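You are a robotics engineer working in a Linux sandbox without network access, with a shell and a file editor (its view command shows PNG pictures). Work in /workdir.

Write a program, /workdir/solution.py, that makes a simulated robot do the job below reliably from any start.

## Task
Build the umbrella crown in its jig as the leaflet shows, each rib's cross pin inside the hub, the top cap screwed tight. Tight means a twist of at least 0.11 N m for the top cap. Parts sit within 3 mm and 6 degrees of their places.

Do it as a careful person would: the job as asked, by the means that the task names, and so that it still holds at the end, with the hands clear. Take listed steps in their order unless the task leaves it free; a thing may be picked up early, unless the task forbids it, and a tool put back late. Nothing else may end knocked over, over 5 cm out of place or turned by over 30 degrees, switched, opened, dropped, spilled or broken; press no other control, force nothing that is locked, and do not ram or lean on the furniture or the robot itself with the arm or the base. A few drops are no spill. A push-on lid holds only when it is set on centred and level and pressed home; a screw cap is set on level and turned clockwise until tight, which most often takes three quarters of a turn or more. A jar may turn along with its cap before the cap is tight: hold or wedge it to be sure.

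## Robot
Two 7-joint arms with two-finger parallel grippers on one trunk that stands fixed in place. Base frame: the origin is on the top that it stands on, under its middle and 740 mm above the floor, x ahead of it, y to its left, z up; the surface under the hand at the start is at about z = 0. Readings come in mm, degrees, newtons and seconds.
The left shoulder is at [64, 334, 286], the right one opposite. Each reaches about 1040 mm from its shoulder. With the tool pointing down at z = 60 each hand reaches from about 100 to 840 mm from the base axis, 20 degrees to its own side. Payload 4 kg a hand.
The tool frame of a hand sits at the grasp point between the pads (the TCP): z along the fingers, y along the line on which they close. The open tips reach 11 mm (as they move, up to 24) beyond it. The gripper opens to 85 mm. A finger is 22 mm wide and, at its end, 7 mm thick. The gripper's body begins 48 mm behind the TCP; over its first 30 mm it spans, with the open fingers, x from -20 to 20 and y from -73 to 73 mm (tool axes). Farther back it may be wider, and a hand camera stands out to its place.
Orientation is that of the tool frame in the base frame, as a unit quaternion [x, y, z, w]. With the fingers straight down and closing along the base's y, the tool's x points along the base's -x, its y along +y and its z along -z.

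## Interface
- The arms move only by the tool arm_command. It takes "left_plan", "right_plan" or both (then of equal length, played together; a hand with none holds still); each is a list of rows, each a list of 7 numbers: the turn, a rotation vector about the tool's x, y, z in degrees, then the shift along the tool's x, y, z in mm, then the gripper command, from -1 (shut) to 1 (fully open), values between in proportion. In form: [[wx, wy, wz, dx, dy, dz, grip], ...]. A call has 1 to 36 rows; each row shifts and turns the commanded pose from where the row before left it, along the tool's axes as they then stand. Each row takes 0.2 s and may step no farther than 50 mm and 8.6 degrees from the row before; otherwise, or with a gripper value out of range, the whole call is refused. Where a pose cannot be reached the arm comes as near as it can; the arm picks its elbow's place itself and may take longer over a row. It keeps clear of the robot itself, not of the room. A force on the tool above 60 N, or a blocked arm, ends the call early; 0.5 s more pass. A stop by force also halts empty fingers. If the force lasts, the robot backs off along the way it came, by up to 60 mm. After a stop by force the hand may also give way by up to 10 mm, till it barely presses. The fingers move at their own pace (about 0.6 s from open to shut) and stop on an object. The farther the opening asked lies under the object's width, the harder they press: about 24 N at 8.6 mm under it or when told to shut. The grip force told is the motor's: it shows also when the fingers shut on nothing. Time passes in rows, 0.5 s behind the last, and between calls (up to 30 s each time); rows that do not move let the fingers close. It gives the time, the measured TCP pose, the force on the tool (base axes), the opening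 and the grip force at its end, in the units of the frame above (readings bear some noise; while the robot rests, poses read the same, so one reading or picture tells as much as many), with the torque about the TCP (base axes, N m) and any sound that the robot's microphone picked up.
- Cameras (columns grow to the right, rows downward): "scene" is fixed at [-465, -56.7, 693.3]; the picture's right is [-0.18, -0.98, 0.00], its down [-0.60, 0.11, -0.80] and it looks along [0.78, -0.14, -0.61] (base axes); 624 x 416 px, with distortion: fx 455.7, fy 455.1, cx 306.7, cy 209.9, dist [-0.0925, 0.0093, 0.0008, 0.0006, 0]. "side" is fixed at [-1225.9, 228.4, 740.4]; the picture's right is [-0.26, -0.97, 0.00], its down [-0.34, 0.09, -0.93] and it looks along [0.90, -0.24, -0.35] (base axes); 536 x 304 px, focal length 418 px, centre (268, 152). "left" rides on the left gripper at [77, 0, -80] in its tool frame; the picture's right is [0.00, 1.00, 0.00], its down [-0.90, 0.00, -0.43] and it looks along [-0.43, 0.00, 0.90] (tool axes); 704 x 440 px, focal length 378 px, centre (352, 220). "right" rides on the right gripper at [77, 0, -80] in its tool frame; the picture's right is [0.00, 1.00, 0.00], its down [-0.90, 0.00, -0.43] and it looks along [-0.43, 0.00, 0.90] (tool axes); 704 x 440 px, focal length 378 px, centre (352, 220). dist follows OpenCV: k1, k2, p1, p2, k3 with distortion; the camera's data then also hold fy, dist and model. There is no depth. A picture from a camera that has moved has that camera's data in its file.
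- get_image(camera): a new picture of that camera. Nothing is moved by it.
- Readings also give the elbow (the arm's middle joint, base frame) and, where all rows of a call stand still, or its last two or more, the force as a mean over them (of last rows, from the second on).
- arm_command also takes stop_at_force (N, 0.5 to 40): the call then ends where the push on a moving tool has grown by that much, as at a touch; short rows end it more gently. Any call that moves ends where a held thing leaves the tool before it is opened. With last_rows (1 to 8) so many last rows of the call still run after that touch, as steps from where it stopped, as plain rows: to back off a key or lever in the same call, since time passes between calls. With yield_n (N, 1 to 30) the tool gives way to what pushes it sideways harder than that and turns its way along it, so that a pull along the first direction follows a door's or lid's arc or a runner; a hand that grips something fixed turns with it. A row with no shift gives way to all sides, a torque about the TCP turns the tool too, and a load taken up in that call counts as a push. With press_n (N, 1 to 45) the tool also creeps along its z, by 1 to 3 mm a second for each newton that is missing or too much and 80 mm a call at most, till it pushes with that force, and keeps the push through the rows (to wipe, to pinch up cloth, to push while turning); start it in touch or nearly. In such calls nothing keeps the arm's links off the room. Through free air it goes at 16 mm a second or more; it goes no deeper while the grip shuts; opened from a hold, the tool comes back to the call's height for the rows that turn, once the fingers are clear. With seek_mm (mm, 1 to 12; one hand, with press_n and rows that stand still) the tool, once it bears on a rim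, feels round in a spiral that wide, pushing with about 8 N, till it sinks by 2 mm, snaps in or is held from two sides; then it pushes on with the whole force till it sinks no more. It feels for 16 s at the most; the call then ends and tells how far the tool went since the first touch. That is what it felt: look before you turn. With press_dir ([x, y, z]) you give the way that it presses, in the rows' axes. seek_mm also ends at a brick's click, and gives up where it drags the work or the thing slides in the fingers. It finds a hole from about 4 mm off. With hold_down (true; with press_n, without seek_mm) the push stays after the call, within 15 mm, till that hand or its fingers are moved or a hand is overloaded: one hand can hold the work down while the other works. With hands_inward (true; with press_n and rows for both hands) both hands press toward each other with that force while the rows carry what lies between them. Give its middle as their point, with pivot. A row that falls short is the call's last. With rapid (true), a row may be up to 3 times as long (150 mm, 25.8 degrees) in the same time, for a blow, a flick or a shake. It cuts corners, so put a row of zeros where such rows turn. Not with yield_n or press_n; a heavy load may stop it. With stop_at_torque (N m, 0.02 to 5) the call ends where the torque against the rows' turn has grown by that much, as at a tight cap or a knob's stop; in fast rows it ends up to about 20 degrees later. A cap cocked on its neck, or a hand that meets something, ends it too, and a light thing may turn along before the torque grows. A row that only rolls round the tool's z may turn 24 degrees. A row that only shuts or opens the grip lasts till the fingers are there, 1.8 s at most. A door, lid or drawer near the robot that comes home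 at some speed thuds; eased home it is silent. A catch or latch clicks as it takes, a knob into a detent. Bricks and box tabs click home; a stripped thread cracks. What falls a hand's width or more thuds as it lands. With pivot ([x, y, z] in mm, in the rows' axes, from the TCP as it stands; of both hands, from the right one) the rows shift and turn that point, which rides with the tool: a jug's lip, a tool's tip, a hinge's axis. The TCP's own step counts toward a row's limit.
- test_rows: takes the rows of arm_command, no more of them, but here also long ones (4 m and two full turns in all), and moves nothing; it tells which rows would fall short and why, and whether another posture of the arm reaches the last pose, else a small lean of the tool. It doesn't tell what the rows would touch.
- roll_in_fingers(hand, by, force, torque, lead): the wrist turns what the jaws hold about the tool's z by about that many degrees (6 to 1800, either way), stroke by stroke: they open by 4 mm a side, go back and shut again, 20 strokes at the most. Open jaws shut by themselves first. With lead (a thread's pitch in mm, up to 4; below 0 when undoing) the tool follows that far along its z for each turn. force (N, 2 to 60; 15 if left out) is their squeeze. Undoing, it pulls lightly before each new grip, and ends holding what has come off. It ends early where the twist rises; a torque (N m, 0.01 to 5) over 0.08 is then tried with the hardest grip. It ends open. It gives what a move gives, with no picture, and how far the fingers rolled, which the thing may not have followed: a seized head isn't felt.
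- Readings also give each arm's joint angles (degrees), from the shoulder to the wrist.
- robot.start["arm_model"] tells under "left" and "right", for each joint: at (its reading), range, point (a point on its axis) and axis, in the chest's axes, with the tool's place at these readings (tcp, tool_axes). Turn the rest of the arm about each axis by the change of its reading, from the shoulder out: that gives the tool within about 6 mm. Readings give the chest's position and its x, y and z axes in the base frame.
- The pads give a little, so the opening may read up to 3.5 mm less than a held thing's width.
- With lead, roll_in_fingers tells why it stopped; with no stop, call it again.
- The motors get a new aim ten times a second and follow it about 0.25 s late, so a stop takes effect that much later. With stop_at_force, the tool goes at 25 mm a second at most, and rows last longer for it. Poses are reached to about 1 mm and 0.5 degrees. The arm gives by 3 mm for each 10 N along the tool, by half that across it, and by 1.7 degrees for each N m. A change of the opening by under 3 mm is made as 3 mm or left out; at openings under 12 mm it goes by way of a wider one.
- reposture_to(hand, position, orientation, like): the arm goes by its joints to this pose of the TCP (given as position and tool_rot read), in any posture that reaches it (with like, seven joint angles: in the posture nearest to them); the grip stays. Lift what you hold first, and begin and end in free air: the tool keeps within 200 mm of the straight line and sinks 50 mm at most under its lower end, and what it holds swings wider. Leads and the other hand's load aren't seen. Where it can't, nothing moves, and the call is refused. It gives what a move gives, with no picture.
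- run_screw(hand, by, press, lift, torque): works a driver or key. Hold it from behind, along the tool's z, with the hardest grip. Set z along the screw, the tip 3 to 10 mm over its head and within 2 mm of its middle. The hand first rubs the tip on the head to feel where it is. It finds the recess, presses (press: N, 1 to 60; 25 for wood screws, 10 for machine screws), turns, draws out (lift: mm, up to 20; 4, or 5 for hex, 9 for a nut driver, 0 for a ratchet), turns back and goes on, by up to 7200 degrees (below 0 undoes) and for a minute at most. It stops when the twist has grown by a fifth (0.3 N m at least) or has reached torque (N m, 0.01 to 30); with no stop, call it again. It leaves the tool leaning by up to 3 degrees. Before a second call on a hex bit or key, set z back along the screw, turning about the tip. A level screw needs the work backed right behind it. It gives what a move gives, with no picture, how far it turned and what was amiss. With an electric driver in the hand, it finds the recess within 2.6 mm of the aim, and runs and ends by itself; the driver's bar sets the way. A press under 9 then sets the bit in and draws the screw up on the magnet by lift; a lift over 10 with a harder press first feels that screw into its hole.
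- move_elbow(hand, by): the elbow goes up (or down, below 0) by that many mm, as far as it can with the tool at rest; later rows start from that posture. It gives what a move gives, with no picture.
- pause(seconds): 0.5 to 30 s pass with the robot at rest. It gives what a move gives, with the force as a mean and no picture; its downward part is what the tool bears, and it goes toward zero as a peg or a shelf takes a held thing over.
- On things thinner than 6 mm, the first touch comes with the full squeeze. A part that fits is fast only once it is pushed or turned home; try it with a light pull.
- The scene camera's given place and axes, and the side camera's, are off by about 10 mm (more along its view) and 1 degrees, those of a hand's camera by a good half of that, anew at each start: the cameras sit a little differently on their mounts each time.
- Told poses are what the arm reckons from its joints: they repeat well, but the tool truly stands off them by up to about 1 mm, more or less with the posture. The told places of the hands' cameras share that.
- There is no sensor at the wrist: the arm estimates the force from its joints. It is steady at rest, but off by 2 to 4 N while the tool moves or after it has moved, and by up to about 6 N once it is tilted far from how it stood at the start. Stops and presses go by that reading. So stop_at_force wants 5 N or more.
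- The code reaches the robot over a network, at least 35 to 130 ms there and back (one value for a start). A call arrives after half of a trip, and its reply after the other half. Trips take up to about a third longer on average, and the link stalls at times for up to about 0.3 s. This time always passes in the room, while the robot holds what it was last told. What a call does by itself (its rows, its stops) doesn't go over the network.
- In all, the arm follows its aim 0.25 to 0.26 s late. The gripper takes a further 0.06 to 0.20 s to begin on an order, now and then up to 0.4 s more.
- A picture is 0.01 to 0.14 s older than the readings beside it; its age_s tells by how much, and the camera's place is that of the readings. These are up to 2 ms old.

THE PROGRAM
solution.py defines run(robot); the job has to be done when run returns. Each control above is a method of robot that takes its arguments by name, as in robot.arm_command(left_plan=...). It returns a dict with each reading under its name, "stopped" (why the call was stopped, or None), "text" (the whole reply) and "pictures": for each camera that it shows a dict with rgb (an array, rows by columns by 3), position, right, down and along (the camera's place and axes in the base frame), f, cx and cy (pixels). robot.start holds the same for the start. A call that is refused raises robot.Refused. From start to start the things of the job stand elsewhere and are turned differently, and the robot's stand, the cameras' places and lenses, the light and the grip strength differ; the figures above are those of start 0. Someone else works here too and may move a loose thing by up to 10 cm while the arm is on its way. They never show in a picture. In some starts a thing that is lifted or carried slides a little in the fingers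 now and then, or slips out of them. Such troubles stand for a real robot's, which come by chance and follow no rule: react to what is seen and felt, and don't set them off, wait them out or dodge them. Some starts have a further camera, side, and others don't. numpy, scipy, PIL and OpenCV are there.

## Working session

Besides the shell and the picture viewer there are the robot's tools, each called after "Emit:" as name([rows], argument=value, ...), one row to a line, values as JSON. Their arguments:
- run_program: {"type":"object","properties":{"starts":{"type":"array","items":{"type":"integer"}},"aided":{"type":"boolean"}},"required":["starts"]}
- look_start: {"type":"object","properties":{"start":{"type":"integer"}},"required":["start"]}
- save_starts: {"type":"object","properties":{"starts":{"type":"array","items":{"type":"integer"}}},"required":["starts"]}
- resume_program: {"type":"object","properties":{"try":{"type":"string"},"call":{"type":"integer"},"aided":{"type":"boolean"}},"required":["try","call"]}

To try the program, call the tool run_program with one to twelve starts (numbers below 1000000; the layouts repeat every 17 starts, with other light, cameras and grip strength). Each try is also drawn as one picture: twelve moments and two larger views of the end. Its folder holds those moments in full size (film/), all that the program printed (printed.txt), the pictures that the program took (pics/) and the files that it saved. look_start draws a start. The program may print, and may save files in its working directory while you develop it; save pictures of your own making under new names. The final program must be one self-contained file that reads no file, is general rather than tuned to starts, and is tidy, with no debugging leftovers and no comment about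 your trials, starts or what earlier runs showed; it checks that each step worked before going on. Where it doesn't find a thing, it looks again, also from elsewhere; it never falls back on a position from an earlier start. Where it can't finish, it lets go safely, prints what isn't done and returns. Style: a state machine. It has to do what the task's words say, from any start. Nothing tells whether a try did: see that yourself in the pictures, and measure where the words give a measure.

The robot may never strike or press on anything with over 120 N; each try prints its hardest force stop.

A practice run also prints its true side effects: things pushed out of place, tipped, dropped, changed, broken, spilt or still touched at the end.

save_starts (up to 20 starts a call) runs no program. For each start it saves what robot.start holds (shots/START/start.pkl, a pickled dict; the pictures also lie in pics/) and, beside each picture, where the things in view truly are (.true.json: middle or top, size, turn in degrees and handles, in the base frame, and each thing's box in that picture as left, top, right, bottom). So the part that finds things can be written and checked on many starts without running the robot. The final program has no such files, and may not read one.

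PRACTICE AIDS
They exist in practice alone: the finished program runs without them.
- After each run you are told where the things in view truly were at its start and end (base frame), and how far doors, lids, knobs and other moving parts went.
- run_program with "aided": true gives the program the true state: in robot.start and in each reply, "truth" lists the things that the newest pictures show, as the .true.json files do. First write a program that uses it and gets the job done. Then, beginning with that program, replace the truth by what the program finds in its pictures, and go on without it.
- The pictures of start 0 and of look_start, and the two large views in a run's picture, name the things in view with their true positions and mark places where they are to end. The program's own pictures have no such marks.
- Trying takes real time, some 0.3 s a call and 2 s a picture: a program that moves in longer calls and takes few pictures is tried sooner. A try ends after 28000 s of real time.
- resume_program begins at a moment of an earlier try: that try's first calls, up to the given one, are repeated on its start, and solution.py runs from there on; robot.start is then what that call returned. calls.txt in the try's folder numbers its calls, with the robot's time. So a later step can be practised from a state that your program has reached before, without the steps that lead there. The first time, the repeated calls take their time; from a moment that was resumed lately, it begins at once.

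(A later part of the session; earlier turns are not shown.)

```bash
cd /workdir && sed -n 1,330p src/h_job.py
```

```text
# ---------------------------------------------------------------- the job

LEANS = (0, 12, -12, 24, -24, 36, -36, 44, -48)
TIGHT_TWIST, LEAST_THREAD, MOST_THREAD = 0.22, 900, 2600
STATES_PER_STEP = 130


class Job(Hands):
    """The state machine: each state is a method that returns the next one, or None at the end."""

    def __init__(self, robot):
        super().__init__(robot)
        self.room = np.array(robot.start["pictures"]["scene"]["position"])
        self.todo, self.troubles, self.patience, self.views = list(STEPS), 0, 12, []
        self.sighting = self.plan = self.taking = self.goal = self.held = self.grip_view = None
        self.exact = self.missing = False
        self.lookouts, self.visited, self.turned = None, [], 0

    @property
    def step(self):
        return self.todo[0]

    def hold(self, held):
        """Notes the part's pose in the hand; None if the hand is empty."""
        self.held = held
        self.arm.load = NO_LOAD if held is None else self.step.balls(held)
        self.arm.load_gap = 0 if held is None else self.arm.gap

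    def let_go(self, opening):
        self.hold(None)
        self.arm.set_gap(opening)

    # -------- finding

    def survey(self):
        """Finds the jig, the leaflet, the walls and the parts, from above."""
        for arm in self.arms:
            arm.move(arm.aim.at_height(400))
        if self.views:
            self.views += self.look_round(self.arm.aim.p + 90 * heading(self.troubles * 120))
        else:
            for self.arm in self.arms:
                self.views += self.look_round(self.arm.aim.p)
                self.park(self.arms[0])
        near = find_jig(self.views)
        if near is None:
            raise Trouble("the jig is not found")
        self.views += self.calibrate(near)
        for view in self.views:
            if view.hand == self.arm.hand:
                view.set_mount(self.arm.mount)
        leaflet, shoulders = find_leaflet(self.views, self.arm.jig), [arm.shoulder for arm in self.arms]
        if leaflet is None and self.troubles < 2:
            raise Trouble("the leaflet is not found")
        self.bench = Bench(self.arm.jig, leaflet, Walls(self.views, self.arm.jig, shoulders, self.room), shoulders)
        self.bench.update(self.views)
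        for arm in self.arms:
            arm.walls = self.bench.walls
        self.views, self.troubles, self.patience = [], 0, STATES_PER_STEP
        log("SEEN", leaflet and (leaflet.p, leaflet.yaw), {n: [(s.pose.p[:2].round().tolist(), round(s.score, 2)) for s in v[:6 if n == "rib" else 2]] for n, v in self.bench.seen.items()})
        return self.choose

    def choose(self):
        """Picks the part for the next step and a way to grip it."""
        if not self.todo:
            return self.finish
        log("STEP", self.step.name, self.step.sector)
        if not self.missing:
            for least, self.sighting in product((1.5, -8), self.bench.likely(self.step.name)):
                self.plan = self.plan_grip(self.sighting.pose, least)
                if self.plan:
                    return self.approach
        return self.search

    def miss(self, *places):
        """Notes that the part is to be looked for, beginning at these places and where it seemed to be."""
        places += tuple(s.pose.p for s in self.bench.seen[self.step.name][:3] if not s.stray)
        self.missing, self.visited = True, []
        self.lookouts = self.bench.lookouts(places, [arm.shoulder for arm in self.arms])

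    def search(self):
        """Looks for the part from the next lookout."""
        step, bench = self.step, self.bench
        if self.lookouts is None:
            self.miss()
        if not self.lookouts:
            print(f"No {step.name} is found that a hand can grip.")
            return self.give_up
        place = self.lookouts.pop(0)
        views = self.look_at(place)
        self.visited.append(place)
        if step.name != "cap" and norm(place - bench.jig.p) < 60 and self.is_seated(views):
            bench.loose[step.name] -= 1
            return self.advance
        if step.name == "shaft" and bench.shaft_waits:
            self.missing = not any(s.score > 0.12 for s in bench.update(views, place, 250)["shaft"])
            return self.choose
        finds = locate(views, step.kind, bench, place) if len(views) > 1 else []
        log("SEARCH", place, [(f.pose.p.round(1).tolist(), round(f.pose.tilt), round(f.support, 2), round(f.agreement, 2)) for f in finds])
        for find in finds:
            middle = find.pose.apply(step.kind.middle) * FLAT
            if find.support + find.agreement > 0.9 and min(norm(middle - p) for p in self.visited) > 70:
                self.lookouts.insert(0, middle)
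                break
            if find.support + find.agreement > 1.0 and find.agreement > 0.56:
                bench.add_stray(step.name, find.pose)
                self.missing = False
                return self.choose
        return self.search

    def is_seated(self, views):
        """Whether the views show the part in its place in the crown."""
        step, jig = self.step, self.arm.jig
        goal = step.goals(jig)[0]
        screen = Shape(Placed(JIG, jig), *[Placed(SHAFT, STEPS[0].goals(jig)[0])][:len(self.bench.built)])
        found = fit(views, step.kind.shape, goal, [1.5, 1.5, 0, 0, 0, 2 if step.kind.period else 0],
                    screen=screen.hides)
        log("CHECK", step.name, found.pose.p - goal.p, round(found.pose.yaw - goal.yaw, 1), round(found.support, 2), found.count)
        return found.support > step.proof and norm(found.pose.p - goal.p) < 2.5

    # -------- taking a part

    def plan_grip(self, part, least=1.5):
        """The best way for a hand to grip the part: so that it goes straight into the crown, if that can be."""
        return self.grip_among(part, least, True) or self.grip_among(part, least, False)

    def grip_among(self, part, least, direct):
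        """The best way to come to the part and to take it away again, among the direct grips or all; or None."""
        step, bench = self.step, self.bench
        low, high = step.kind.span(part)
        off_axis = norm((part.apply(step.kind.middle) - bench.jig.p)[:2])
        threaded = off_axis < 8 and low > 8 and part.tilt < 20
        guided = threaded or (step.name == "shaft" and part.tilt < 20) or low > 95
        clear = max(high + 90, SAFE_HEIGHT if off_axis < 190 else 0)

        def allowed(plan):
            out, grip = plan.way[0].p - plan.way[1].p, step.upper_side(part).inverse() @ plan.way[1]
            if direct and all(plan.arm.posture([goal.at_height(z) @ grip for z in (CRUISE_HEIGHT, step.end)]) is None
                              for goal in step.goals(bench.jig)[:3]):
                return False
            return guided or bench.clearance(along([Pose(9 * unit(out)), Pose(out)], 5), step.balls(part), part.p) > 0

        if direct and step.upper_side(part).R[2, 2] < 0.997:
            return None
        options = []
        for tool, opening, cost, width in step.grips(part, (0,) if direct or threaded else LEANS, bench.floor(part.p)):
            way = [backed(tool, (clear + 24 - tool.p[2]) / max(0.85, -tool.R[2, 2])), tool]
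            options += [Plan(arm, way, opening, cost + 12 * (arm is not self.arm), width) for arm in self.arms]
        plan = best_plan(bench, options, part.p, least, allowed)
        log("PLAN", direct, plan and (plan.arm.hand, plan.way[1].p, round(wrap(plan.way[1].yaw + 180)), round(plan.way[1].tilt), plan.opening, round(plan.cost), plan.joints.round()))
        return plan

    def approach(self):
        """Goes over the part and looks where it is now; it may have been moved."""
        step, bench, old = self.step, self.bench, self.sighting
        if self.plan.cost > HANDOVER_COST - 15:
            for arm in self.arms:
                if arm.jig is None:
                    self.use(arm)
        self.use(self.plan.arm)
        self.arm.ask_gap(self.plan.opening)
        self.travel(self.plan.way[0], self.plan.joints)
        view = self.arm.look()
        fresh = [s for s in bench.update([view], old.pose.p, 130).get(step.name, []) if s.score > 0.12]
        log("REFIND", [(s.pose.p.round(1).tolist(), round(s.pose.yaw, 1), round(s.score, 2)) for s in fresh])
        if fresh and not old.stray:
            self.sighting = min(fresh, key=lambda s: norm(s.pose.p - old.pose.p))
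        elif old.pose.tilt < 1:
            self.confirm(view)
        return self.descend

    def confirm(self, view):
        """Corrects the pose of the chosen, upright part by a view; returns the change."""
        step, bench, part = self.step, self.bench, self.sighting.pose
        kind, foot = (KINDS["stand"], Pose(6 * UP)) if bench.shaft_waits else (step.kind, Pose())
        base = part @ foot.inverse()
        found = kind.settle(view, base)
        spin = wrap(found.pose.yaw - base.yaw, 30 if bench.shaft_waits else kind.period) if kind.period else 0
        log("NEAR", found.pose.p - base.p, round(spin, 1), round(found.support, 2))
        if found.support < 0.36:
            bench.forget(step.name, part.p)
            self.miss(part.p)
            self.missing = self.sighting.stray or not bench.likely(step.name) or step.name != "rib"
            raise Trouble(f"the {step.name} is not where it was seen")
        self.sighting = self.sighting._replace(pose=Pose(found.pose.p, turn_z(spin) @ base.R) @ foot)
        return self.sighting.pose @ part.inverse()

    def descend(self):
        """Settles the grip, comes near the part and looks at it once more."""
        step, arm, part = self.step, self.arm, self.sighting.pose
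        self.plan = self.plan_grip(part) or self.plan_grip(part, -3)
        if self.plan is None:
            self.bench.forget(step.name, part.p)
            self.miss(part.p)
            self.missing = not self.bench.likely(step.name)
            raise Trouble(f"there is no room to grip the {step.name}")
        if self.plan.arm is not arm:
            return self.approach
        high, tool = self.plan.way
        arm.ask_gap(self.plan.opening)
        if norm(high.p - arm.aim.p) > 25 or np.abs(self.plan.joints - arm.joints).max() > 12:
            self.travel(high, self.plan.joints)
        self.go(high, backed(tool, max(0, step.kind.span(part)[1] + 24 - tool.p[2]) + 20), rest=2)
        self.exact = part.tilt < 1 and (step.name != "shaft" or self.bench.shaft_waits)
        if self.exact:
            change = self.confirm(arm.look())
            if norm(change.apply(tool.p) - tool.p) > 6 or abs(change.yaw) > 8:
                self.go(high)
                return self.descend
            self.plan = self.plan._replace(way=[change @ high, change @ tool])
        return self.grasp

    def grasp(self):
        """Shuts the fingers on the part and lifts it clear."""
        step, arm, bench, part = self.step, self.arm, self.bench, self.sighting.pose
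        high, tool = self.plan.way
        self.go(backed(tool, max(0, step.kind.span(part)[1] + 24 - tool.p[2]) + 5), step=16)
        arm.move(tool, step=5, rest=1, stop_at_force=9)
        if norm(arm.pose.p - tool.p) < 5:
            arm.set_gap(0)
        log("GRIP", arm.gap, arm.pose.p - tool.p)
        if not -1.4 < arm.gap - self.plan.width < (2.8 if step.kind.length else 1.4):
            arm.set_gap(self.plan.opening)
            arm.move(high, step=15)
            bench.forget(step.name, part.p)
            self.miss(part.p)
            raise Trouble(f"the fingers missed the {step.name}")
        held = step.in_jaws(arm.pose.inverse() @ part, arm.gap)
        self.exact &= step.skew(held) < 5 or step.name == "shaft"
        self.grip_view = arm.look()
        if self.exact and step.name != "shaft":
            found = fit([self.grip_view], step.kind.shape, arm.pose @ held, [2, 2, 0, 0, 0, 3 if step.kind.period else 0])
            log("HELD", held.p, (arm.pose.inverse() @ found.pose).p - held.p, round(found.support, 2))
            held = arm.pose.inverse() @ found.pose
        self.hold(held)
        bench.take(step.name, part.p)
        if step.name == "cap" and norm((part.p - bench.jig.p)[:2]) < 4 and part.p[2] > 120 and part.tilt < 10:
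            arm.press(6)
            return self.tighten
        self.turned = 0
        if step.name == "shaft" and part.tilt < 20:
            self.go(arm.aim.shifted(30 * UP), step=10)
        elif tool.tilt > 3:
            self.go(high, step=25)
        return self.route

    def route(self):
        """Decides where the part goes from this grip: into the crown, onto the bench or into the other hand."""
        step, arm = self.step, self.arm
        if self.exact or (step.name == "shaft" and step.skew(self.held) < 40):
            self.plan = self.plan_seat()
            if self.plan:
                return self.carry
        if step.name != "shaft" and step.stands(self.held, round(arm.gap)):
            self.plan = self.plan_spot(Pose(), lambda part: self.grip_among(part, 4, True))
            if self.plan:
                return self.set_down
        if self.other.jig is not None:
            self.plan, self.taking = plan_handover(self.bench, step, arm, self.held, self.other, self.spots())
            if self.plan:
                return self.hand_over
        return self.lay_aside

    # -------- moving a part to a better grip

    def spots(self):
        """Bare places on the bench, the handiest first."""
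        arm, bench = self.arm, self.bench
        spots = [p for p in bench.bare()
                 if 165 < norm(p - bench.jig.p) < 450 and 270 < norm((p - arm.shoulder)[:2]) < 660]
        return sorted(spots, key=lambda p: norm((p - arm.pose.p)[:2]) + norm(p - bench.jig.p))[:60]

    def plan_spot(self, lie, handy):
        """A way to put the part, lying so, on a bare spot where it is handy; or None."""
        arm, bench = self.arm, self.bench
        for spot in self.spots():
            tools = [upright(spot, yaw) @ lie @ self.held.inverse() for yaw in range(0, 360, 30)]
            options = [Plan(arm, [tool.shifted(90 * UP), tool], round(arm.gap) + 16) for tool in tools]
            plan = best_plan(bench, options, least=6, allowed=lambda plan: bench.clearance(plan.way[1:], arm.load) > 20)
            if plan and handy(plan.way[1] @ self.held):
                log("SPOT", spot, plan.way[1].p, round(plan.way[1].tilt), plan.joints.round())
                return plan
        return None

    def lay_aside(self):
        """Plans to put the part down on the open bench, on the side on which it lay."""
        kind = self.step.kind
        pose = kind.at_rest(self.arm.pose @ self.held, 0)
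        self.plan = self.plan_spot(pose.shifted(-pose.apply(kind.middle) * FLAT), self.plan_grip)
        if self.plan is None:
            raise Trouble(f"there is no place to put the {self.step.name} down")
        return self.set_down

    def set_down(self):
        """Puts the part on the bench, to be gripped afresh."""
        step, arm = self.step, self.arm
        high, tool = self.plan.way
        self.travel(high, self.plan.joints)
        self.go(tool.shifted(12 * UP), step=20)
        why = arm.move(tool.shifted(-9 * UP), step=4, stop_at_force=6)
        log("DOWN", arm.pose.p - tool.p, why)
        self.insist("it has come down on something" if arm.pose.p[2] > tool.p[2] + 9 else None)
        pose = tool @ self.held
        self.let_go(self.plan.opening)
        self.bench.loose[step.name] += 1
        if step.upper_side(pose).R[2, 2] > 0.9999 and step.name != "shaft":
            self.bench.add_stray(step.name, pose)
        else:
            self.miss(pose.apply(step.kind.middle))
        self.go(high, step=15)
        return self.choose

    def hand_over(self):
        """Passes the part to the other hand, which takes it as from above."""
        step, giver, taker, giving, taking = self.step, self.arm, self.other, self.plan, self.taking
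        log("HANDOVER", giving.way[0].p, giving.joints.round(), taking.way[1].p, taking.joints.round())
        self.travel(giving.way[0], giving.joints)
        try:
            self.arm = taker
            taker.ask_gap(taking.opening)
            self.travel(taking.way[0], taking.joints)
            self.go(taking.way[1], step=5, rest=2, stop_at_force=10)
            part = giver.pose @ self.held
            log("BEFORE", taker.look().gap)
            taker.set_gap(0)
            log("TAKEN", taker.gap, taker.read("ft_force"))
            if not -1.6 < taker.gap - taking.width < (2.8 if step.kind.length else 1.6):
                raise Trouble(f"the other hand missed the {step.name}")
        except Trouble:
            taker.set_gap(taking.opening)
```

```bash
cd /workdir && sed -n 330,521p src/h_job.py; cat dev/wrap.py; cat t4.py; cat t6.py; cat off.py; cat build.py ed.py
```

```text
            taker.set_gap(taking.opening)
            if norm(taker.pose.p - taking.way[1].p) < 70:
                taker.move(taking.way[0], step=15)
            self.park(taker)
            raise
        finally:
            self.arm = giver
        self.let_go(giving.opening)
        self.arm = taker
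        self.hold(step.in_jaws(taker.pose.inverse() @ part, taker.gap))
        self.exact = False
        giver.move(giving.way[1], step=12)
        self.use(taker)
        return self.route

    # -------- building

    def plan_seat(self):
        """A way from the jig's edge over the crown and down to the part's place; or None."""
        step, arm, options = self.step, self.arm, []
        out = bearing((arm.pose @ self.held).p - arm.jig.p)
        edges = [(aside, 165) for aside in (0, 40, -40, 80, -80)] + [(0, 1)]
        for goal, (aside, radius) in product(step.goals(arm.jig), edges):
            edge = Pose(arm.jig.p + radius * heading(out + aside) + CRUISE_HEIGHT * UP, goal.R)
            way = [pose @ self.held.inverse() for pose in (edge, goal.at_height(CRUISE_HEIGHT), goal.at_height(step.end))]
            options.append(Plan(arm, way, round(arm.gap) + 11, abs(aside) / 10 + 30 / radius))
        balls = np.vstack([hand_balls(round(arm.gap)), arm.load])
        return best_plan(self.bench, options, least=-3, allowed=lambda plan: self.bench.clearance(plan.way[:1], balls) > 7)

    def carry(self):
        """Takes the part to the jig's edge and looks whether it still sits in the fingers as it did."""
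        step, arm, shape = self.step, self.arm, self.step.kind.shape
        self.goal = (self.plan.way[2] @ self.held).at_height(step.seat)
        log("PLACE", self.plan.way[2].p, round(wrap(self.plan.way[2].yaw + 180)), self.plan.joints.round(), round(self.plan.cost))
        self.travel(self.plan.way[0], self.plan.joints)
        view = arm.look()
        if not self.exact or has_slid(self.grip_view, view, shape.bodies(self.grip_view.tool @ self.held)):
            self.hold(in_hand(view, shape, arm.pose, self.held))
            self.exact = False
        return self.seat if self.exact or step.name == "shaft" else self.route

    def seat(self):
        """Lowers the part till it bears; feels round where it bears too early."""
        step, arm = self.step, self.arm
        tool = self.goal.at_height(step.end) @ self.held.inverse()
        above = tool.shifted((CRUISE_HEIGHT - step.end) * UP)
        self.go(above, rest=1)
        self.go(tool.shifted((step.entry + (4 if self.exact else 12) - step.end) * UP), step=14)
        spins = {"shaft": [5, -5, *range(-10, -56, -5)], "hub": [5, -5, 0]}.get(step.name, [])
        spins = [("spin", angle) for angle in spins]
        beyond = 0 if step.name == "runner" else max(4, step.slack)
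        for remedy in [("centre", 1), ("seek", 2), *spins[:2], ("seek", 4), *spins[2:], None]:
            why = arm.move(arm.aim.at_height(tool.p[2] - beyond), step=5, stop_at_force=8)
            log("SEAT", step.name, (arm.pose @ self.held).p - self.goal.p, why)
            self.insist(why if why and "left the tool" in why else None)
            if remedy and arm.pose.p[2] - tool.p[2] >= step.slack:
                self.feel(*remedy)
            if arm.pose.p[2] - tool.p[2] < step.slack:
                return self.tighten if step.name == "cap" else self.release
        self.go(arm.aim.at_height(above.p[2]), step=12)
        self.exact = False
        raise Trouble(f"the {step.name} does not go into its place")

    def feel(self, remedy, amount):
        """Shifts the part over the middle of its place, or presses it down in a spiral or while it turns."""
        arm = self.arm
        if remedy == "centre":
            arm.move(arm.aim.shifted((self.goal.p - (arm.pose @ self.held).p) * FLAT + amount * UP), rest=1)
        elif remedy == "seek":
            arm.press(9, seek_mm=amount)
        else:
            part = arm.aim @ self.held
            arm.press(6, arm.aim.spun(part.p, wrap(self.goal.yaw + amount - part.yaw, 120) * UP))
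        log("FEEL", remedy, amount, (arm.pose @ self.held).p - self.goal.p, arm.reply["stopped"])
        self.insist(None)

    def tighten(self):
        """Screws the cap down, stroke by stroke, till the twist rises twice in a row."""
        arm, stroke, rises = self.arm, 100, 0
        centre = arm.aim.p
        self.hold(None)
        self.bench.loose["cap"] = 1
        self.miss(centre)
        while rises < 2:
            rolled, tight = arm.screw(stroke, TIGHT_TWIST)
            self.turned, stroke, rises = self.turned + rolled, 200, (rises + 1) * tight
            log("ROLL", rolled, tight, self.turned, arm.pose.p, arm.gap)
            if arm.gap < 27 or self.turned > MOST_THREAD or not (tight or rolled):
                arm.set_gap(42)
                self.turned = 0
                raise Trouble("the cap does not run down its thread")
            self.wind_back(vec(*centre[:2], self.step.seat + 22))
        if self.turned < LEAST_THREAD:
            return self.back_off
        self.bench.loose["cap"] = 0
        self.go(arm.aim.at_height(TIP_HEIGHT + 55), step=25)
        return self.advance

    def wind_back(self, place):
        """Turns the open hand back round the cap, for a full stroke with the elbow in its place."""
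        arm = self.arm
        arm.set_gap(42)
        tools = [Pose(place, tool_down(yaw)) for yaw in range(0, 360, 20)]
        options = [(tool, joints) for tool in tools for joints in [arm.posture([tool])] if joints is not None]
        tool, joints = min(options, key=lambda option: abs(option[1][6] + 100) + 3 * abs(option[1][2]))
        self.insist(arm.swing_to(tool, joints))
        self.go(tool, rest=1)

    def back_off(self):
        """Undoes a cap that jammed before it was down, to start it afresh."""
        arm, start = self.arm, self.arm.aim.shifted(2 * UP)
        for _ in range(int(self.turned / 160) + 2):
            self.go(start.spun(start.p, -160 * UP))
            arm.set_gap(0)
            self.go(start)
            arm.set_gap(42)
        self.turned = 0
        raise Trouble("the cap jammed on its thread")

    def release(self):
        """Lets go of the part, and looks whether it sits in its place."""
        step, arm = self.step, self.arm
        self.let_go(arm.gap + 11)
        self.bench.loose[step.name] += 1
        self.miss(self.bench.jig.p)
        self.go(arm.aim.at_height(TIP_HEIGHT + 45), step=25, rest=2)
        if not self.is_seated([arm.look()]):
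            raise Trouble(f"the {step.name} is not seen in its place")
        self.bench.loose[step.name] -= 1
        return self.advance

    def advance(self):
        """Goes on to the next step."""
        step = self.todo.pop(0)
        self.bench.built.append((step.goals(self.bench.jig)[0], step.kind.bulk))
        self.troubles, self.patience, self.missing, self.lookouts = 0, STATES_PER_STEP, False, None
        for arm in self.arms:
            arm.failures = []
        return self.choose

    # -------- when something goes wrong, and at the end

    def recover(self):
        """Finds out what the hand still holds, and goes on from there."""
        arm = self.arm
        self.troubles += 1
        if self.bench is None:
            return self.survey
        if self.plan:
            self.plan.arm.failures.append(self.plan.way[-1])
        arm.move(rest=2)
        if arm.has_lost_load():
            self.bench.loose[self.step.name] += 1
            self.miss((arm.pose @ self.held).apply(self.step.kind.middle))
            self.let_go(arm.load_gap + 12)
        if self.held is not None:
            return self.route if self.troubles % 4 else self.lay_aside
        if arm.aim.p[2] < SAFE_HEIGHT and arm.aim.tilt > 3:
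            arm.move(backed(arm.aim, 50), step=15)
        return self.choose

    def give_up(self):
        """Puts down what the hand holds, takes the hand up and says what is left to do."""
        print("Not done:", ", ".join(step.name for step in self.todo))
        with suppress(Trouble):
            if self.held is not None:
                self.lay_aside()
                self.set_down()
        arm = self.arm
        if self.held is not None:
            arm.move(arm.aim.at_height(25), step=5, stop_at_force=6)
            self.let_go(arm.gap + 12)
        arm.move(arm.raised(arm.aim, max(260, arm.aim.p[2])))

    def finish(self):
        """Takes the hand clear of the crown."""
        self.arm.move(self.arm.raised(self.arm.aim, 260), rest=2)
        log("END", self.arm.look().gap)
        print("The crown is built.")


def run(robot):
    job = Job(robot)
    state = job.survey
    while state:
        log("STATE", state, job)
        job.patience -= 1
        try:
            state = state() if job.patience else job.give_up()
        except (Trouble, robot.Refused, ValueError) as trouble:
            log("TROUBLE", trouble)
            state = job.recover if job.patience > 0 else None


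# ---- development wrapper
import builtins, pickle, os, base64, zlib, copyreg, io
np.set_printoptions(precision=2, suppress=True, linewidth=200, legacy="1.25")
_log = open("log.txt", "w")
_calls = [0]
class _P(pickle.Pickler):
    def persistent_id(self, o):
        if isinstance(o, _Robot): return "robot"
        if isinstance(o, dict) and "text" in o and "stopped" in o: return "reply"
        if isinstance(o, Step): return ("step", STEPS.index(o))
        if isinstance(o, (Shape, Drum, Block)):
            for k, v in globals().items():
                if v is o: return ("global", k)
        if isinstance(o, type) and o.__name__ in globals() and globals()[o.__name__] is o: return ("global", o.__name__)
        return None
class _U(pickle.Unpickler):
    def persistent_load(self, k):
        return self.robot if k == "robot" else self.robot.start if k == "reply" else STEPS[k[1]] if k[0] == "step" else globals()[k[1]]
def log(*a):
    if a[0] == "STATE":
        try:
            with open(f"s{_calls[0]:04d}_{a[1].__name__}.pkl", "wb") as f: _P(f).dump(a[2])
        except Exception as e: builtins.print("PICKLE", e, file=_log)
        a = ("   >", a[1].__name__, "call", _calls[0])
    if a[0] == "TROUBLE" and not isinstance(a[1], Trouble):
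        import traceback; a = ("TROUBLE BUG", traceback.format_exc()); builtins.print("BUG", repr(a[1][-150:]))
    builtins.print(*a, file=_log); _log.flush()
class _Robot:
    def __init__(self, r): self.r, self.start, self.Refused = r, r.start, r.Refused
    def __getattr__(self, n):
        f = getattr(self.r, n)
        def call(**k):
            _calls[0] += 1
            return f(**k)
        return call
_n = [0]
_look = Arm.look
def _saving_look(self):
    v = _look(self)
    pickle.dump(dict(pic=dict(rgb=v.rgb.astype(np.uint8), f=v.focal, cx=v.centre[0], cy=v.centre[1], **dict(zip(('right','down','along'), (v.tool @ CAMERA).R.T))),
                     hand=self.hand, gap=self.gap, mount=self.mount, tool=(self.pose.p, self.pose.R), truth=self.reply.get("truth")), open(f"v{_n[0]:03d}.pkl", "wb"))
    log(f"   [v{_n[0]:03d}] {self.hand} {v.tool.p}"); _n[0] += 1
    return v
Arm.look = _saving_look
_note = Arm.note
def _noting(self, reply, aim):
    s = _note(self, reply, aim)
    extra = [l for l in reply["text"].split("\n") if not l.startswith(("left", "right", "chest", "time", "stopped", "truth"))]
    log(f"   . {self.hand[0]} t{reply.get('time')} aim {aim.p} y{wrap(aim.yaw+180):.0f} t{aim.tilt:.0f} err {self.pose.p - aim.p} F{self.read('ft_force')} g{self.gap} q{self.joints.round().astype(int)}", (s or "")[:110], " | ".join(extra)[:300])
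    return s
Arm.note = _noting
_swing = Arm.swing_to
def _swinging(self, pose, joints):
    try: r = _swing(self, pose, joints)
    except NoWay as e:
        log("   SWING REFUSED", self.joints.round(), pose.p, joints.round(), str(e)[:300]); raise
    if r: log("   SWING FAILED", pose.p, joints.round(), r[:300])
    return r
Arm.swing_to = _swinging
_run = run
def _load(robot, blob):
    u = _U(io.BytesIO(zlib.decompress(base64.b64decode(blob)))); u.robot = robot
    return u.load()
def _loop(job, state):
    while state:
        log("STATE", state, job)
        job.patience -= 1
        try: state = state() if job.patience else job.give_up()
        except (Trouble, job.arm.robot.Refused, ValueError) as trouble:
            log("TROUBLE", trouble); state = job.recover if job.patience > 0 else None
def run(robot):
    try:
        robot = _Robot(robot)
        if "_BLOB" in globals():
            _calls[0] = _CALL
            job = _load(robot, _BLOB)
            if "experiment" in globals(): experiment(job, robot)
            else: _loop(job, getattr(job, _STATE))
        else: _run(robot)
    except Exception:
        import traceback; log(traceback.format_exc()); builtins.print("EXC", traceback.format_exc()[-200:])
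from off import *
import sys
j=job_of(sys.argv[1])
step,bench=j.step,j.bench
part=j.sighting.pose; print(part.p, bench.jig.p, bench.jig.yaw)
low,high=step.kind.span(part)
clear=max(high+90,SAFE_HEIGHT)
res=[]
obs=bench.obstacles(part.p)
names={id(v):k for k,v in vars(crown).items() if isinstance(v,(Shape,Drum))}
for tool,opening,cost,width in step.grips(part,crown.LEANS,0):
    way=[backed(tool,(clear+24-tool.p[2])/max(.85,-tool.R[2,2])),tool]
    balls=hand_balls(opening); tools=along(way,12)
    c=np.concatenate([t.apply(balls[:,:3]) for t in tools]); r=np.tile(balls[:,3],len(tools))
    ds=[(s.distance(p.local(c))-r) for p,s in obs]
    k=int(np.argmin([d.min() for d in ds])); i=ds[k].argmin()
    out=way[0].p-way[1].p
    pc=bench.clearance(along([Pose(9*unit(out)),Pose(out)],5),step.balls(part),part.p)
    res.append((ds[k].min(),round(wrap(tool.yaw+180)),round(angle_about(heading(tool.yaw+90+180),-UP,tool.R[:,2])),opening,names.get(id(obs[k][1]),'walls'),balls[i%len(balls)].round(),i//len(balls),len(tools),round(pc,1),way))
res.sort(key=lambda r:-r[0])
for r in res[:int(sys.argv[2])]:
    print(round(r[0],1),*r[1:-1],[(a.hand[0],None if q is None else q.round()) for a in j.arms for q in [a.posture(r[-1])]])
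from off import *
import time
j=job_of('runs/027_start351/s0343_descend.pkl')
step,bench=j.step,j.bench
part=j.sighting.pose
names={id(v):k for k,v in vars(crown).items() if isinstance(v,(Shape,Drum))}
obs=[o for o in bench.obstacles(part.p)]
def rooms(tools,balls):
    c=np.concatenate([t.apply(balls[:,:3]) for t in tools]); r=np.tile(balls[:,3],len(tools))
    d=np.array([(s.distance(p.local(c))-r).reshape(len(tools),-1).min(1) for p,s in obs])
    return d.min(0),d.argmin(0)
for label,bite,spare,behind_,side in (('base',2.1,8,None,0),('shallow',-0.3,8,None,0),('spare4',2.1,4,None,0),('behind0',2.1,8,0,0),('side+8',2.1,8,None,8),('side-8',2.1,8,None,-8)):
    tools=[];par=[]
    for yaw in range(0,360,5):
        for lean in range(-48,49,4):
            R=tool_down(yaw,lean); anchor=part.apply([0,0,3])
            behind=np.clip(0.3*max(bite,0)/np.tan(np.radians(max(abs(lean),1))),2,11) if behind_ is None else 2
            corner=(anchor-np.copysign(behind,lean)*heading(yaw))*FLAT; corner[2]=max(3-bite,.7)
            t=Pose(corner-R@vec(np.copysign(11,lean),0,tip_reach(21.6)),R)
            if side: t=t.spun(anchor,side*heading(yaw)).shifted(2*UP)
            tools.append(t); par.append((yaw,lean))
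    t0=time.time(); d,k=rooms(tools,hand_balls(21.6+spare)); t1=time.time()-t0
    out=[]
    for i in np.argsort(-d)[:25]:
        way=[backed(tools[i],(184-tools[i].p[2])/max(.85,-tools[i].R[2,2])),tools[i]]
        dd,kk=rooms(along(way,12),hand_balls(21.6+spare))
        arms=''.join(a.hand[0] for a in j.arms if a.posture(way) is not None)
        out.append((round(dd.min(),1),par[i],names.get(id(obs[kk[dd.argmin()]][1]),'w'),arms))
    print(label,round(t1,1),sorted(out,reverse=True)[:5])
"""offline access to saved Job states"""
import pickle,glob,io,sys,numpy as np
import crown
from crown import *
from tools import lv,crop,draw,bgr
np.set_printoptions(precision=2,suppress=True,linewidth=200,legacy="1.25")
crown.log=lambda *a: print(*a)
class R:
    class Refused(Exception): pass
    def __init__(s,n): s.start=pickle.load(open(f'shots/{n if n<34 else n%17}/start.pkl','rb'))
class U(pickle.Unpickler):
    def persistent_load(self,k):
        return self.robot if k=="robot" else self.robot.start if k=="reply" else STEPS[k[1]] if k[0]=="step" else getattr(crown,k[1])
def job_of(f):
    u=U(open(f,'rb')); u.robot=R(int(f.split('start')[1].split('/')[0])); return u.load()
import sys,glob
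text=''.join(open(f).read() for f in sorted(glob.glob('src/*.py'))).rstrip()+'\n'
open('crown.py','w').write(text)
for f in sys.argv[1:]: text+=open(f).read()
open('solution.py','w').write(text)
compile(text,'solution.py','exec')
import sys
def sub(f,a,b,n=1):
    f='src/'+f; s=open(f).read()
    assert s.count(a)>=1,('missing',f,a[:70])
    assert n==0 or s.count(a)==n,('count',s.count(a),f,a[:70])
    open(f,'w').write(s.replace(a,b))
def between(f,a,b,new):
    """replace from the start of a up to (not including) b"""
    f='src/'+f; s=open(f).read()
    assert s.count(a)==1,('count',s.count(a),f,a[:70])
    i=s.index(a); j=s.index(b,i+len(a)) if b else len(s)
    open(f,'w').write(s[:i]+new+s[j:])
```

```bash
cd /workdir && cp -r src src_027 && cat lg.sh tr.sh && for s in 346 356; do echo == $s; awk '/STEP shaft/{f=1} /STEP runner/{exit} f' runs/027_start$s/log.txt | cut -c1-190 | head -60; done
```

```text
#!/bin/bash
# lg.sh start [width]: key lines of the last log
cat $(ls -d runs/*_start$1|tail -1)/log.txt | grep -v '^   \. \|^   \[v\|^   > \|^PLAN\|^SEEN\|^PLACE' | sed 's/stopped in row.*changed by.*/FORCE/; s/array//g' | cut -c1-${2:-150}
#!/bin/bash
# tr.sh RUN: troubles and remedies in each start of a run
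for d in runs/$1_start*; do echo "== $d"; awk '/^STEP/{s=$2 $3} /^TROUBLE|^NOWAY|^SEARCH|^FEEL|^SPOT|^HANDOVER|^TAKEN|^REFIT|SWING|PICKLE|heard: (thud|crack)|^INJECT/{print s": "$0}' $d/log.txt | sed 's/array//g' | cut -c1-${2:-170}; done
== 346
STEP shaft 0
PLAN True None
PLAN False ('left', array([288.89, 412.98,  94.15]), -65, 12, 25, 2, array([-42.,  -2.,   0., 124., -13.,  62., -66.]))
   > approach call 39
   . l t124.8 aim [276.09 440.75 238.  ] y-65 t12 err [ 0.11  0.25 -0.1 ] F[0.9 0.  1.2] g85.1 q[-32  -2  10 124 -12  62 -67]  
   . l t126.4 aim [276.09 440.75 238.  ] y-65 t12 err [ 0.31  0.25 -0.2 ] F[1.  0.2 1. ] g25.6 q[-32  -2  10 124 -12  62 -67]  
   [v012] left [276.4 441.  237.8]
REFIND [([292.8, 407.5, 6.0], 54.7, 0.38)]
   > descend call 42
PLAN True None
PLAN False ('left', array([290.59, 412.3 ,  94.15]), -65, 12, 25, 2, array([-42.,  -2.,   0., 124., -13.,  62., -67.]))
   . l t131.8 aim [284.17 426.24 166.39] y-65 t12 err [-0.77 -0.34 -0.09] F[1.1 2.9 1.8] g25.6 q[-30   6   9 133 -17  46 -63]  
   [v013] left [283.4 425.9 166.3]
NEAR [-0.02  0.21  0.  ] -0.1 0.82
   > grasp call 44
   . l t132.9 aim [285.47 423.63 151.71] y-65 t12 err [-0.37 -0.03 -0.31] F[-0.6  2.3  1.3] g25.6 q[-30   8   9 134 -19  42 -62]  
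   . l t136.0 aim [290.57 412.51  94.15] y-65 t12 err [-0.17 -0.21  0.45] F[-0.2  1.8  1.8] g25.6 q[-31  17   5 140 -29  28 -53]  
   . l t137.3 aim [290.57 412.51  94.15] y-65 t12 err [ 0.23 -0.31  0.25] F[-0.5  2.3  1.8] g8.8 q[-31  17   5 140 -29  28 -53]  
GRIP 8.8 [ 0.23 -0.31  0.25]
   [v014] left [290.8 412.2  94.4]
   . l t138.6 aim [290.57 412.51 124.15] y-65 t12 err [-0.17 -0.41 -0.05] F[-0.1  1.   0. ] g8.8 q[-28  12   8 138 -23  35 -59]  
   > route call 49
   > carry call 49
PLACE [330.18 160.57 100.4 ] -90 [-14.  -1.   0. 125. -14.  59. -69.] 0
   . l t139.6 aim [290.57 412.51 160.  ] y-65 t12 err [ 0.43  0.09 -0.2 ] F[ 0.1  1.2 -0.9] g8.8 q[-27   6   9 134 -18  44 -65]  
   . l t141.1 aim [305.63 323.74 226.4 ] y-90 t12 err [-0.53 -0.14  0.2 ] F[-0.7  1.9 -0.1] g8.8 q[-15  -1  -1 126 -14  59 -69]  
   . l t142.0 aim [305.63 323.74 226.4 ] y-90 t12 err [-0.53  0.06  0.2 ] F[-0.6  1.9  0. ] g8.8 q[-15  -1  -1 126 -14  59 -69]  
   [v015] left [305.1 323.8 226.6]
INHAND -10
REFIT [-5.36  0.06 10.44] [ 0.   -7.27  0.  ] 0.723121318505637
   > seat call 53
   . l t144.1 aim [330.13 155.54 236.28] y-90 t5 err [-0.03 -0.24  0.52] F[-0.7  2.3  0.8] g8.8 q[   8    6  -22  115   -2   57 -119]  
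   . l t146.0 aim [330.13 155.54 144.28] y-90 t5 err [ 0.17 -0.14  0.02] F[0.6 0.9 0.5] g8.8 q[  12   16  -20  125    2   38 -123]  
   . l t147.8 aim [330.13 155.54 100.28] y-90 t5 err [ 0.37 -0.14 22.12] F[ 0.5 -0.6  1.8] g8.8 q[  13   19  -19  126    4   33 -124] stopped in row 6 (left hand): the force on the tool chan
SEAT shaft [ 0.23 -0.33 12.12] stopped in row 6 (left hand): the force on the tool changed by as much as was asked; the commanded pose now lies on the row's line, as far along as the tool go
   . l t148.8 aim [329.9  155.87 123.4 ] y-90 t5 err [0.1  0.13 0.1 ] F[-0.1  0.8  0.4] g8.8 q[  13   19  -19  126    3   34 -124]  
FEEL centre 1 [-0.54  0.27 13.22] None
   . l t149.8 aim [329.9  155.87 100.28] y-90 t5 err [ 0.3   0.03 22.12] F[-0.5  0.7  1.6] g8.8 q[  13   19  -19  126    3   33 -124] stopped in row 2 (left hand): the force on the tool chan
SEAT shaft [-0.07  0.17 12.12] stopped in row 2 (left hand): the force on the tool changed by as much as was asked; the commanded pose now lies on the row's line, as far along as the tool go
   . l t166.9 aim [329.9  155.87 122.4 ] y-90 t5 err [ 1.4  -1.17 -0.5 ] F[0.4 1.6 7.5] g8.8 q[  16   19  -16  127    2   33 -123]  the left tool went since the first touch: [0.8, -1.1, -0.5
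FEEL seek 2 [ 1.68 -0.89 11.62] None
   . l t167.9 aim [331.3  154.7  100.28] y-89 t5 err [-0.3   0.   21.52] F[1.1 1.4 1.6] g8.8 q[  16   19  -16  127    2   32 -123] stopped in row 2 (left hand): the force on the tool changed
SEAT shaft [ 1.26 -1.31 11.52] stopped in row 2 (left hand): the force on the tool changed by as much as was asked; the commanded pose now lies on the row's line, as far along as the tool go
   . l t169.1 aim [331.31 154.65 121.8 ] y-85 t5 err [-0.51 -0.35 -0.1 ] F[-0.2  1.1  5. ] g8.8 q[  17   18  -14  127    1   32 -126]  
FEEL spin 5 [ 0.75 -1.43 11.42] None
   . l t170.1 aim [330.8  154.3  100.28] y-85 t5 err [-1.    0.1  21.02] F[0.1 0.3 2.2] g8.8 q[  17   18  -14  127    1   32 -127] stopped in row 3 (left hand): the force on the tool changed
SEAT shaft [-0.53 -1.06 11.02] stopped in row 3 (left hand): the force on the tool changed by as much as was asked; the commanded pose now lies on the row's line, as far along as the tool go
   . l t171.4 aim [330.82 154.32 121.3 ] y-95 t5 err [-0.92 -0.32  0.  ] F[-0.8  1.1  6.2] g8.8 q[  15   19  -17  126    2   34 -118]  
FEEL spin -5 [-0.32 -1.47 11.02] None
   . l t172.4 aim [329.9  154.   100.28] y-95 t5 err [ 0.3   0.   20.82] F[-0.5  0.2  1.9] g8.8 q[  15   19  -17  126    2   33 -118] stopped in row 2 (left hand): the force on the tool chan
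SEAT shaft [-0.17 -1.59 10.82] stopped in row 2 (left hand): the force on the tool changed by as much as was asked; the commanded pose now lies on the row's line, as far along as the tool go
   . l t182.2 aim [329.9 154.  121.1] y-95 t5 err [ -6.    2.4 -25.3] F[-0.4  1.6  2.4] g8.8 q[  22   23  -12  127    6   31 -124] stopped in row 2 (left hand): it sank and bears again, or i
FEEL seek 4 [ -7.37   6.68 -14.3 ] stopped in row 2 (left hand): it sank and bears again, or is held from two sides; the commanded pose is now the measured one
   > release call 65
   . l t183.5 aim [323.9 156.4  95.8] y-94 t2 err [0. 0. 0.] F[0.2 1.4 1.4] g19.5 q[  22   23  -12  127    6   31 -124]  
   . l t185.6 aim [323.9 156.4 175. ] y-94 t2 err [ 0.5  0.2 -0.4] F[0.1 1.3 0.2] g19.5 q[  20   12  -13  121    2   47 -120]  
   [v016] left [324.4 156.6 174.6]
CHECK shaft [ 0.02 -1.19  0.  ] -1.1 0.14 348
TROUBLE the shaft is not seen in its place
   > recover call 68
== 356
STEP shaft 0
PLAN True ('left', array([299.07, 403.17,  92.4 ]), -99, 0, 25, 0, array([-17.,  -3.,   0., 123.,  -0.,  60., -63.]))
   > approach call 39
   . l t125.2 aim [299.07 403.17 238.  ] y-99 t0 err [0.33 0.53 0.1 ] F[-0.8 -0.8  0.4] g85.2 q[ -8  -3   9 123   1  60 -64]  
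   . l t126.8 aim [299.07 403.17 238.  ] y-99 t0 err [0.53 0.43 0.  ] F[-0.7 -0.9  0.2] g25.2 q[ -8  -3   9 123   1  60 -64]  
   [v012] left [299.6 403.6 238. ]
REFIND [([302.3, 396.6, 6.0], 50.6, 0.41)]
   > descend call 42
PLAN True ('left', array([302.34, 396.61,  92.4 ]), -129, 0, 25, 1, array([-16.,  -3.,   0., 123.,  -0.,  60., -35.]))
   . l t130.6 aim [302.34 396.61 238.  ] y-129 t0 err [-0.34 -0.01 -0.2 ] F[ 0.1 -0.6 -0.3] g25.2 q[ -6  -3   9 123   0  60 -36]  
   . l t131.6 aim [302.34 396.61 238.  ] y-129 t0 err [-0.34  0.09 -0.1 ] F[ 0.1 -0.5 -0.3] g25.2 q[ -6  -3   9 123   0  60 -36]  
   . l t133.2 aim [302.34 396.61 168.  ] y-129 t0 err [-0.44 -0.01  0.1 ] F[-0.3  0.1  0.4] g25.2 q[ -7   5  10 132  -1  44 -33]  
   [v013] left [301.9 396.6 168.1]
NEAR [-0.43 -0.    0.  ] -0.3 0.91
   > grasp call 46
   . l t134.3 aim [301.91 396.61 153.  ] y-130 t0 err [-0.11  0.49 -0.1 ] F[1.4 0.3 0. ] g25.2 q[ -7   7  10 134  -2  40 -32]  
   . l t137.7 aim [301.91 396.61  92.4 ] y-130 t0 err [ 0.09 -0.01 -0.5 ] F[ 0.5 -0.1 -0.8] g25.2 q[ -9  17   8 139  -6  24 -28]  
   . l t139.1 aim [301.91 396.61  92.4 ] y-130 t0 err [ 0.19 -0.01 -0.5 ] F[ 0.4  0.  -0.8] g8.8 q[ -9  17   8 139  -6  24 -28]  
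GRIP 8.8 [ 0.19 -0.01 -0.5 ]
   [v014] left [302.1 396.6  91.9]
   . l t140.3 aim [301.91 396.61 122.4 ] y-130 t0 err [-0.51 -0.01 -0.4 ] F[-0.5 -0.8 -1.7] g8.8 q[ -8  11  10 137  -4  32 -30]  
   > route call 51
   > carry call 51
PLACE [330.29 155.65  97.9 ] -150 [  2.  -1.   0. 125.  -0.  57. -32.] 0
   . l t141.3 aim [301.91 396.61 160.  ] y-130 t0 err [-0.41 -0.21  0.  ] F[ 0.8 -0.6  0.2] g8.8 q[ -7   6  10 133  -2  42 -32]  
   . l t142.9 aim [310.7  319.48 223.9 ] y-150 t0 err [-0.2  -0.28  0.7 ] F[1.  1.3 0.2] g8.8 q[  3  -2   1 125   0  57 -32]  
   . l t143.9 aim [310.7  319.48 223.9 ] y-150 t0 err [-0.3   0.12  0.2 ] F[1.1 1.3 0.1] g8.8 q[  3  -2   1 125   0  57 -32]  
   [v015] left [310.4 319.6 224.1]
INHAND -5
REFIT [ 1.29  0.32 -3.66] [0. 1. 0.] 0.7669682883183448
   > seat call 55
   . l t146.0 aim [330.25 155.99 220.26] y-150 t1 err [-0.55 -0.49 -0.46] F[-0.2 -0.2 -0.5] g8.8 q[ 20   9 -13 114   1  57 -64]  
   . l t148.0 aim [330.25 155.99 128.26] y-150 t1 err [-0.45 -0.09  0.24] F[ 0.  -0.5 -0.1] g8.8 q[ 22  19 -12 124   5  39 -67]  
   . l t150.2 aim [330.25 155.99  84.26] y-150 t1 err [ 0.55 -0.29 13.54] F[ 0.6 -0.7  1.5] g8.8 q[ 24  23 -10 126   6  32 -68] stopped in row 8 (left hand): the force on the tool changed by
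SEAT shaft [0.66 0.03 3.54] stopped in row 8 (left hand): the force on the tool changed by as much as was asked; the commanded pose now lies on the row's line, as far along as the tool got
   > release call 58
   . l t151.4 aim [330.25 155.99  97.8 ] y-150 t1 err [ 0.45 -0.29 -0.1 ] F[ 0.1 -0.7  0.9] g20.1 q[ 24  23 -10 126   6  32 -68]  
   . l t153.6 aim [330.25 155.99 175.  ] y-150 t1 err [0.15 0.11 0.3 ] F[-0.2  0.4 -0.6] g20.1 q[ 22  13 -12 119   3  48 -65]  
   [v016] left [330.4 156.1 175.3]
CHECK shaft [0.15 0.04 0.  ] -0.1 0.8 349
   > advance call 61
   > choose call 61
```

```bash
cd /workdir && grep -h -A1 "^INHAND" runs/02[67]_start*/log.txt | grep -v "^--" | awk '/INHAND/{print $2}' | sort -n | uniq -c; grep -H "REFIT" runs/02[67]_start*/log.txt | cut -c1-150
```

```text
      1 -10
      1 -5
      1 -4
      5 -2
      9 -1
    196 0
      3 1
      1 3
      1 4
runs/026_start7/log.txt:REFIT [ 1.14  0.3  -3.7 ] [ 0.   -0.31 -0.  ] 0.6195408754099428
runs/026_start7/log.txt:REFIT [-2.34  0.23  5.71] [-0.   -2.53 -0.  ] 0.7726466043059126
runs/027_start346/log.txt:REFIT [-5.36  0.06 10.44] [ 0.   -7.27  0.  ] 0.723121318505637
runs/027_start346/log.txt:REFIT [-2.84 -0.05  6.54] [-0.   -4.55  0.  ] 0.6296126029164496
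runs/027_start355/log.txt:REFIT [ 0.6   0.07 -2.24] [ 0.    1.44 -0.  ] 0.6793825671692525
runs/027_start356/log.txt:REFIT [ 1.29  0.32 -3.66] [0. 1. 0.] 0.7669682883183448
```

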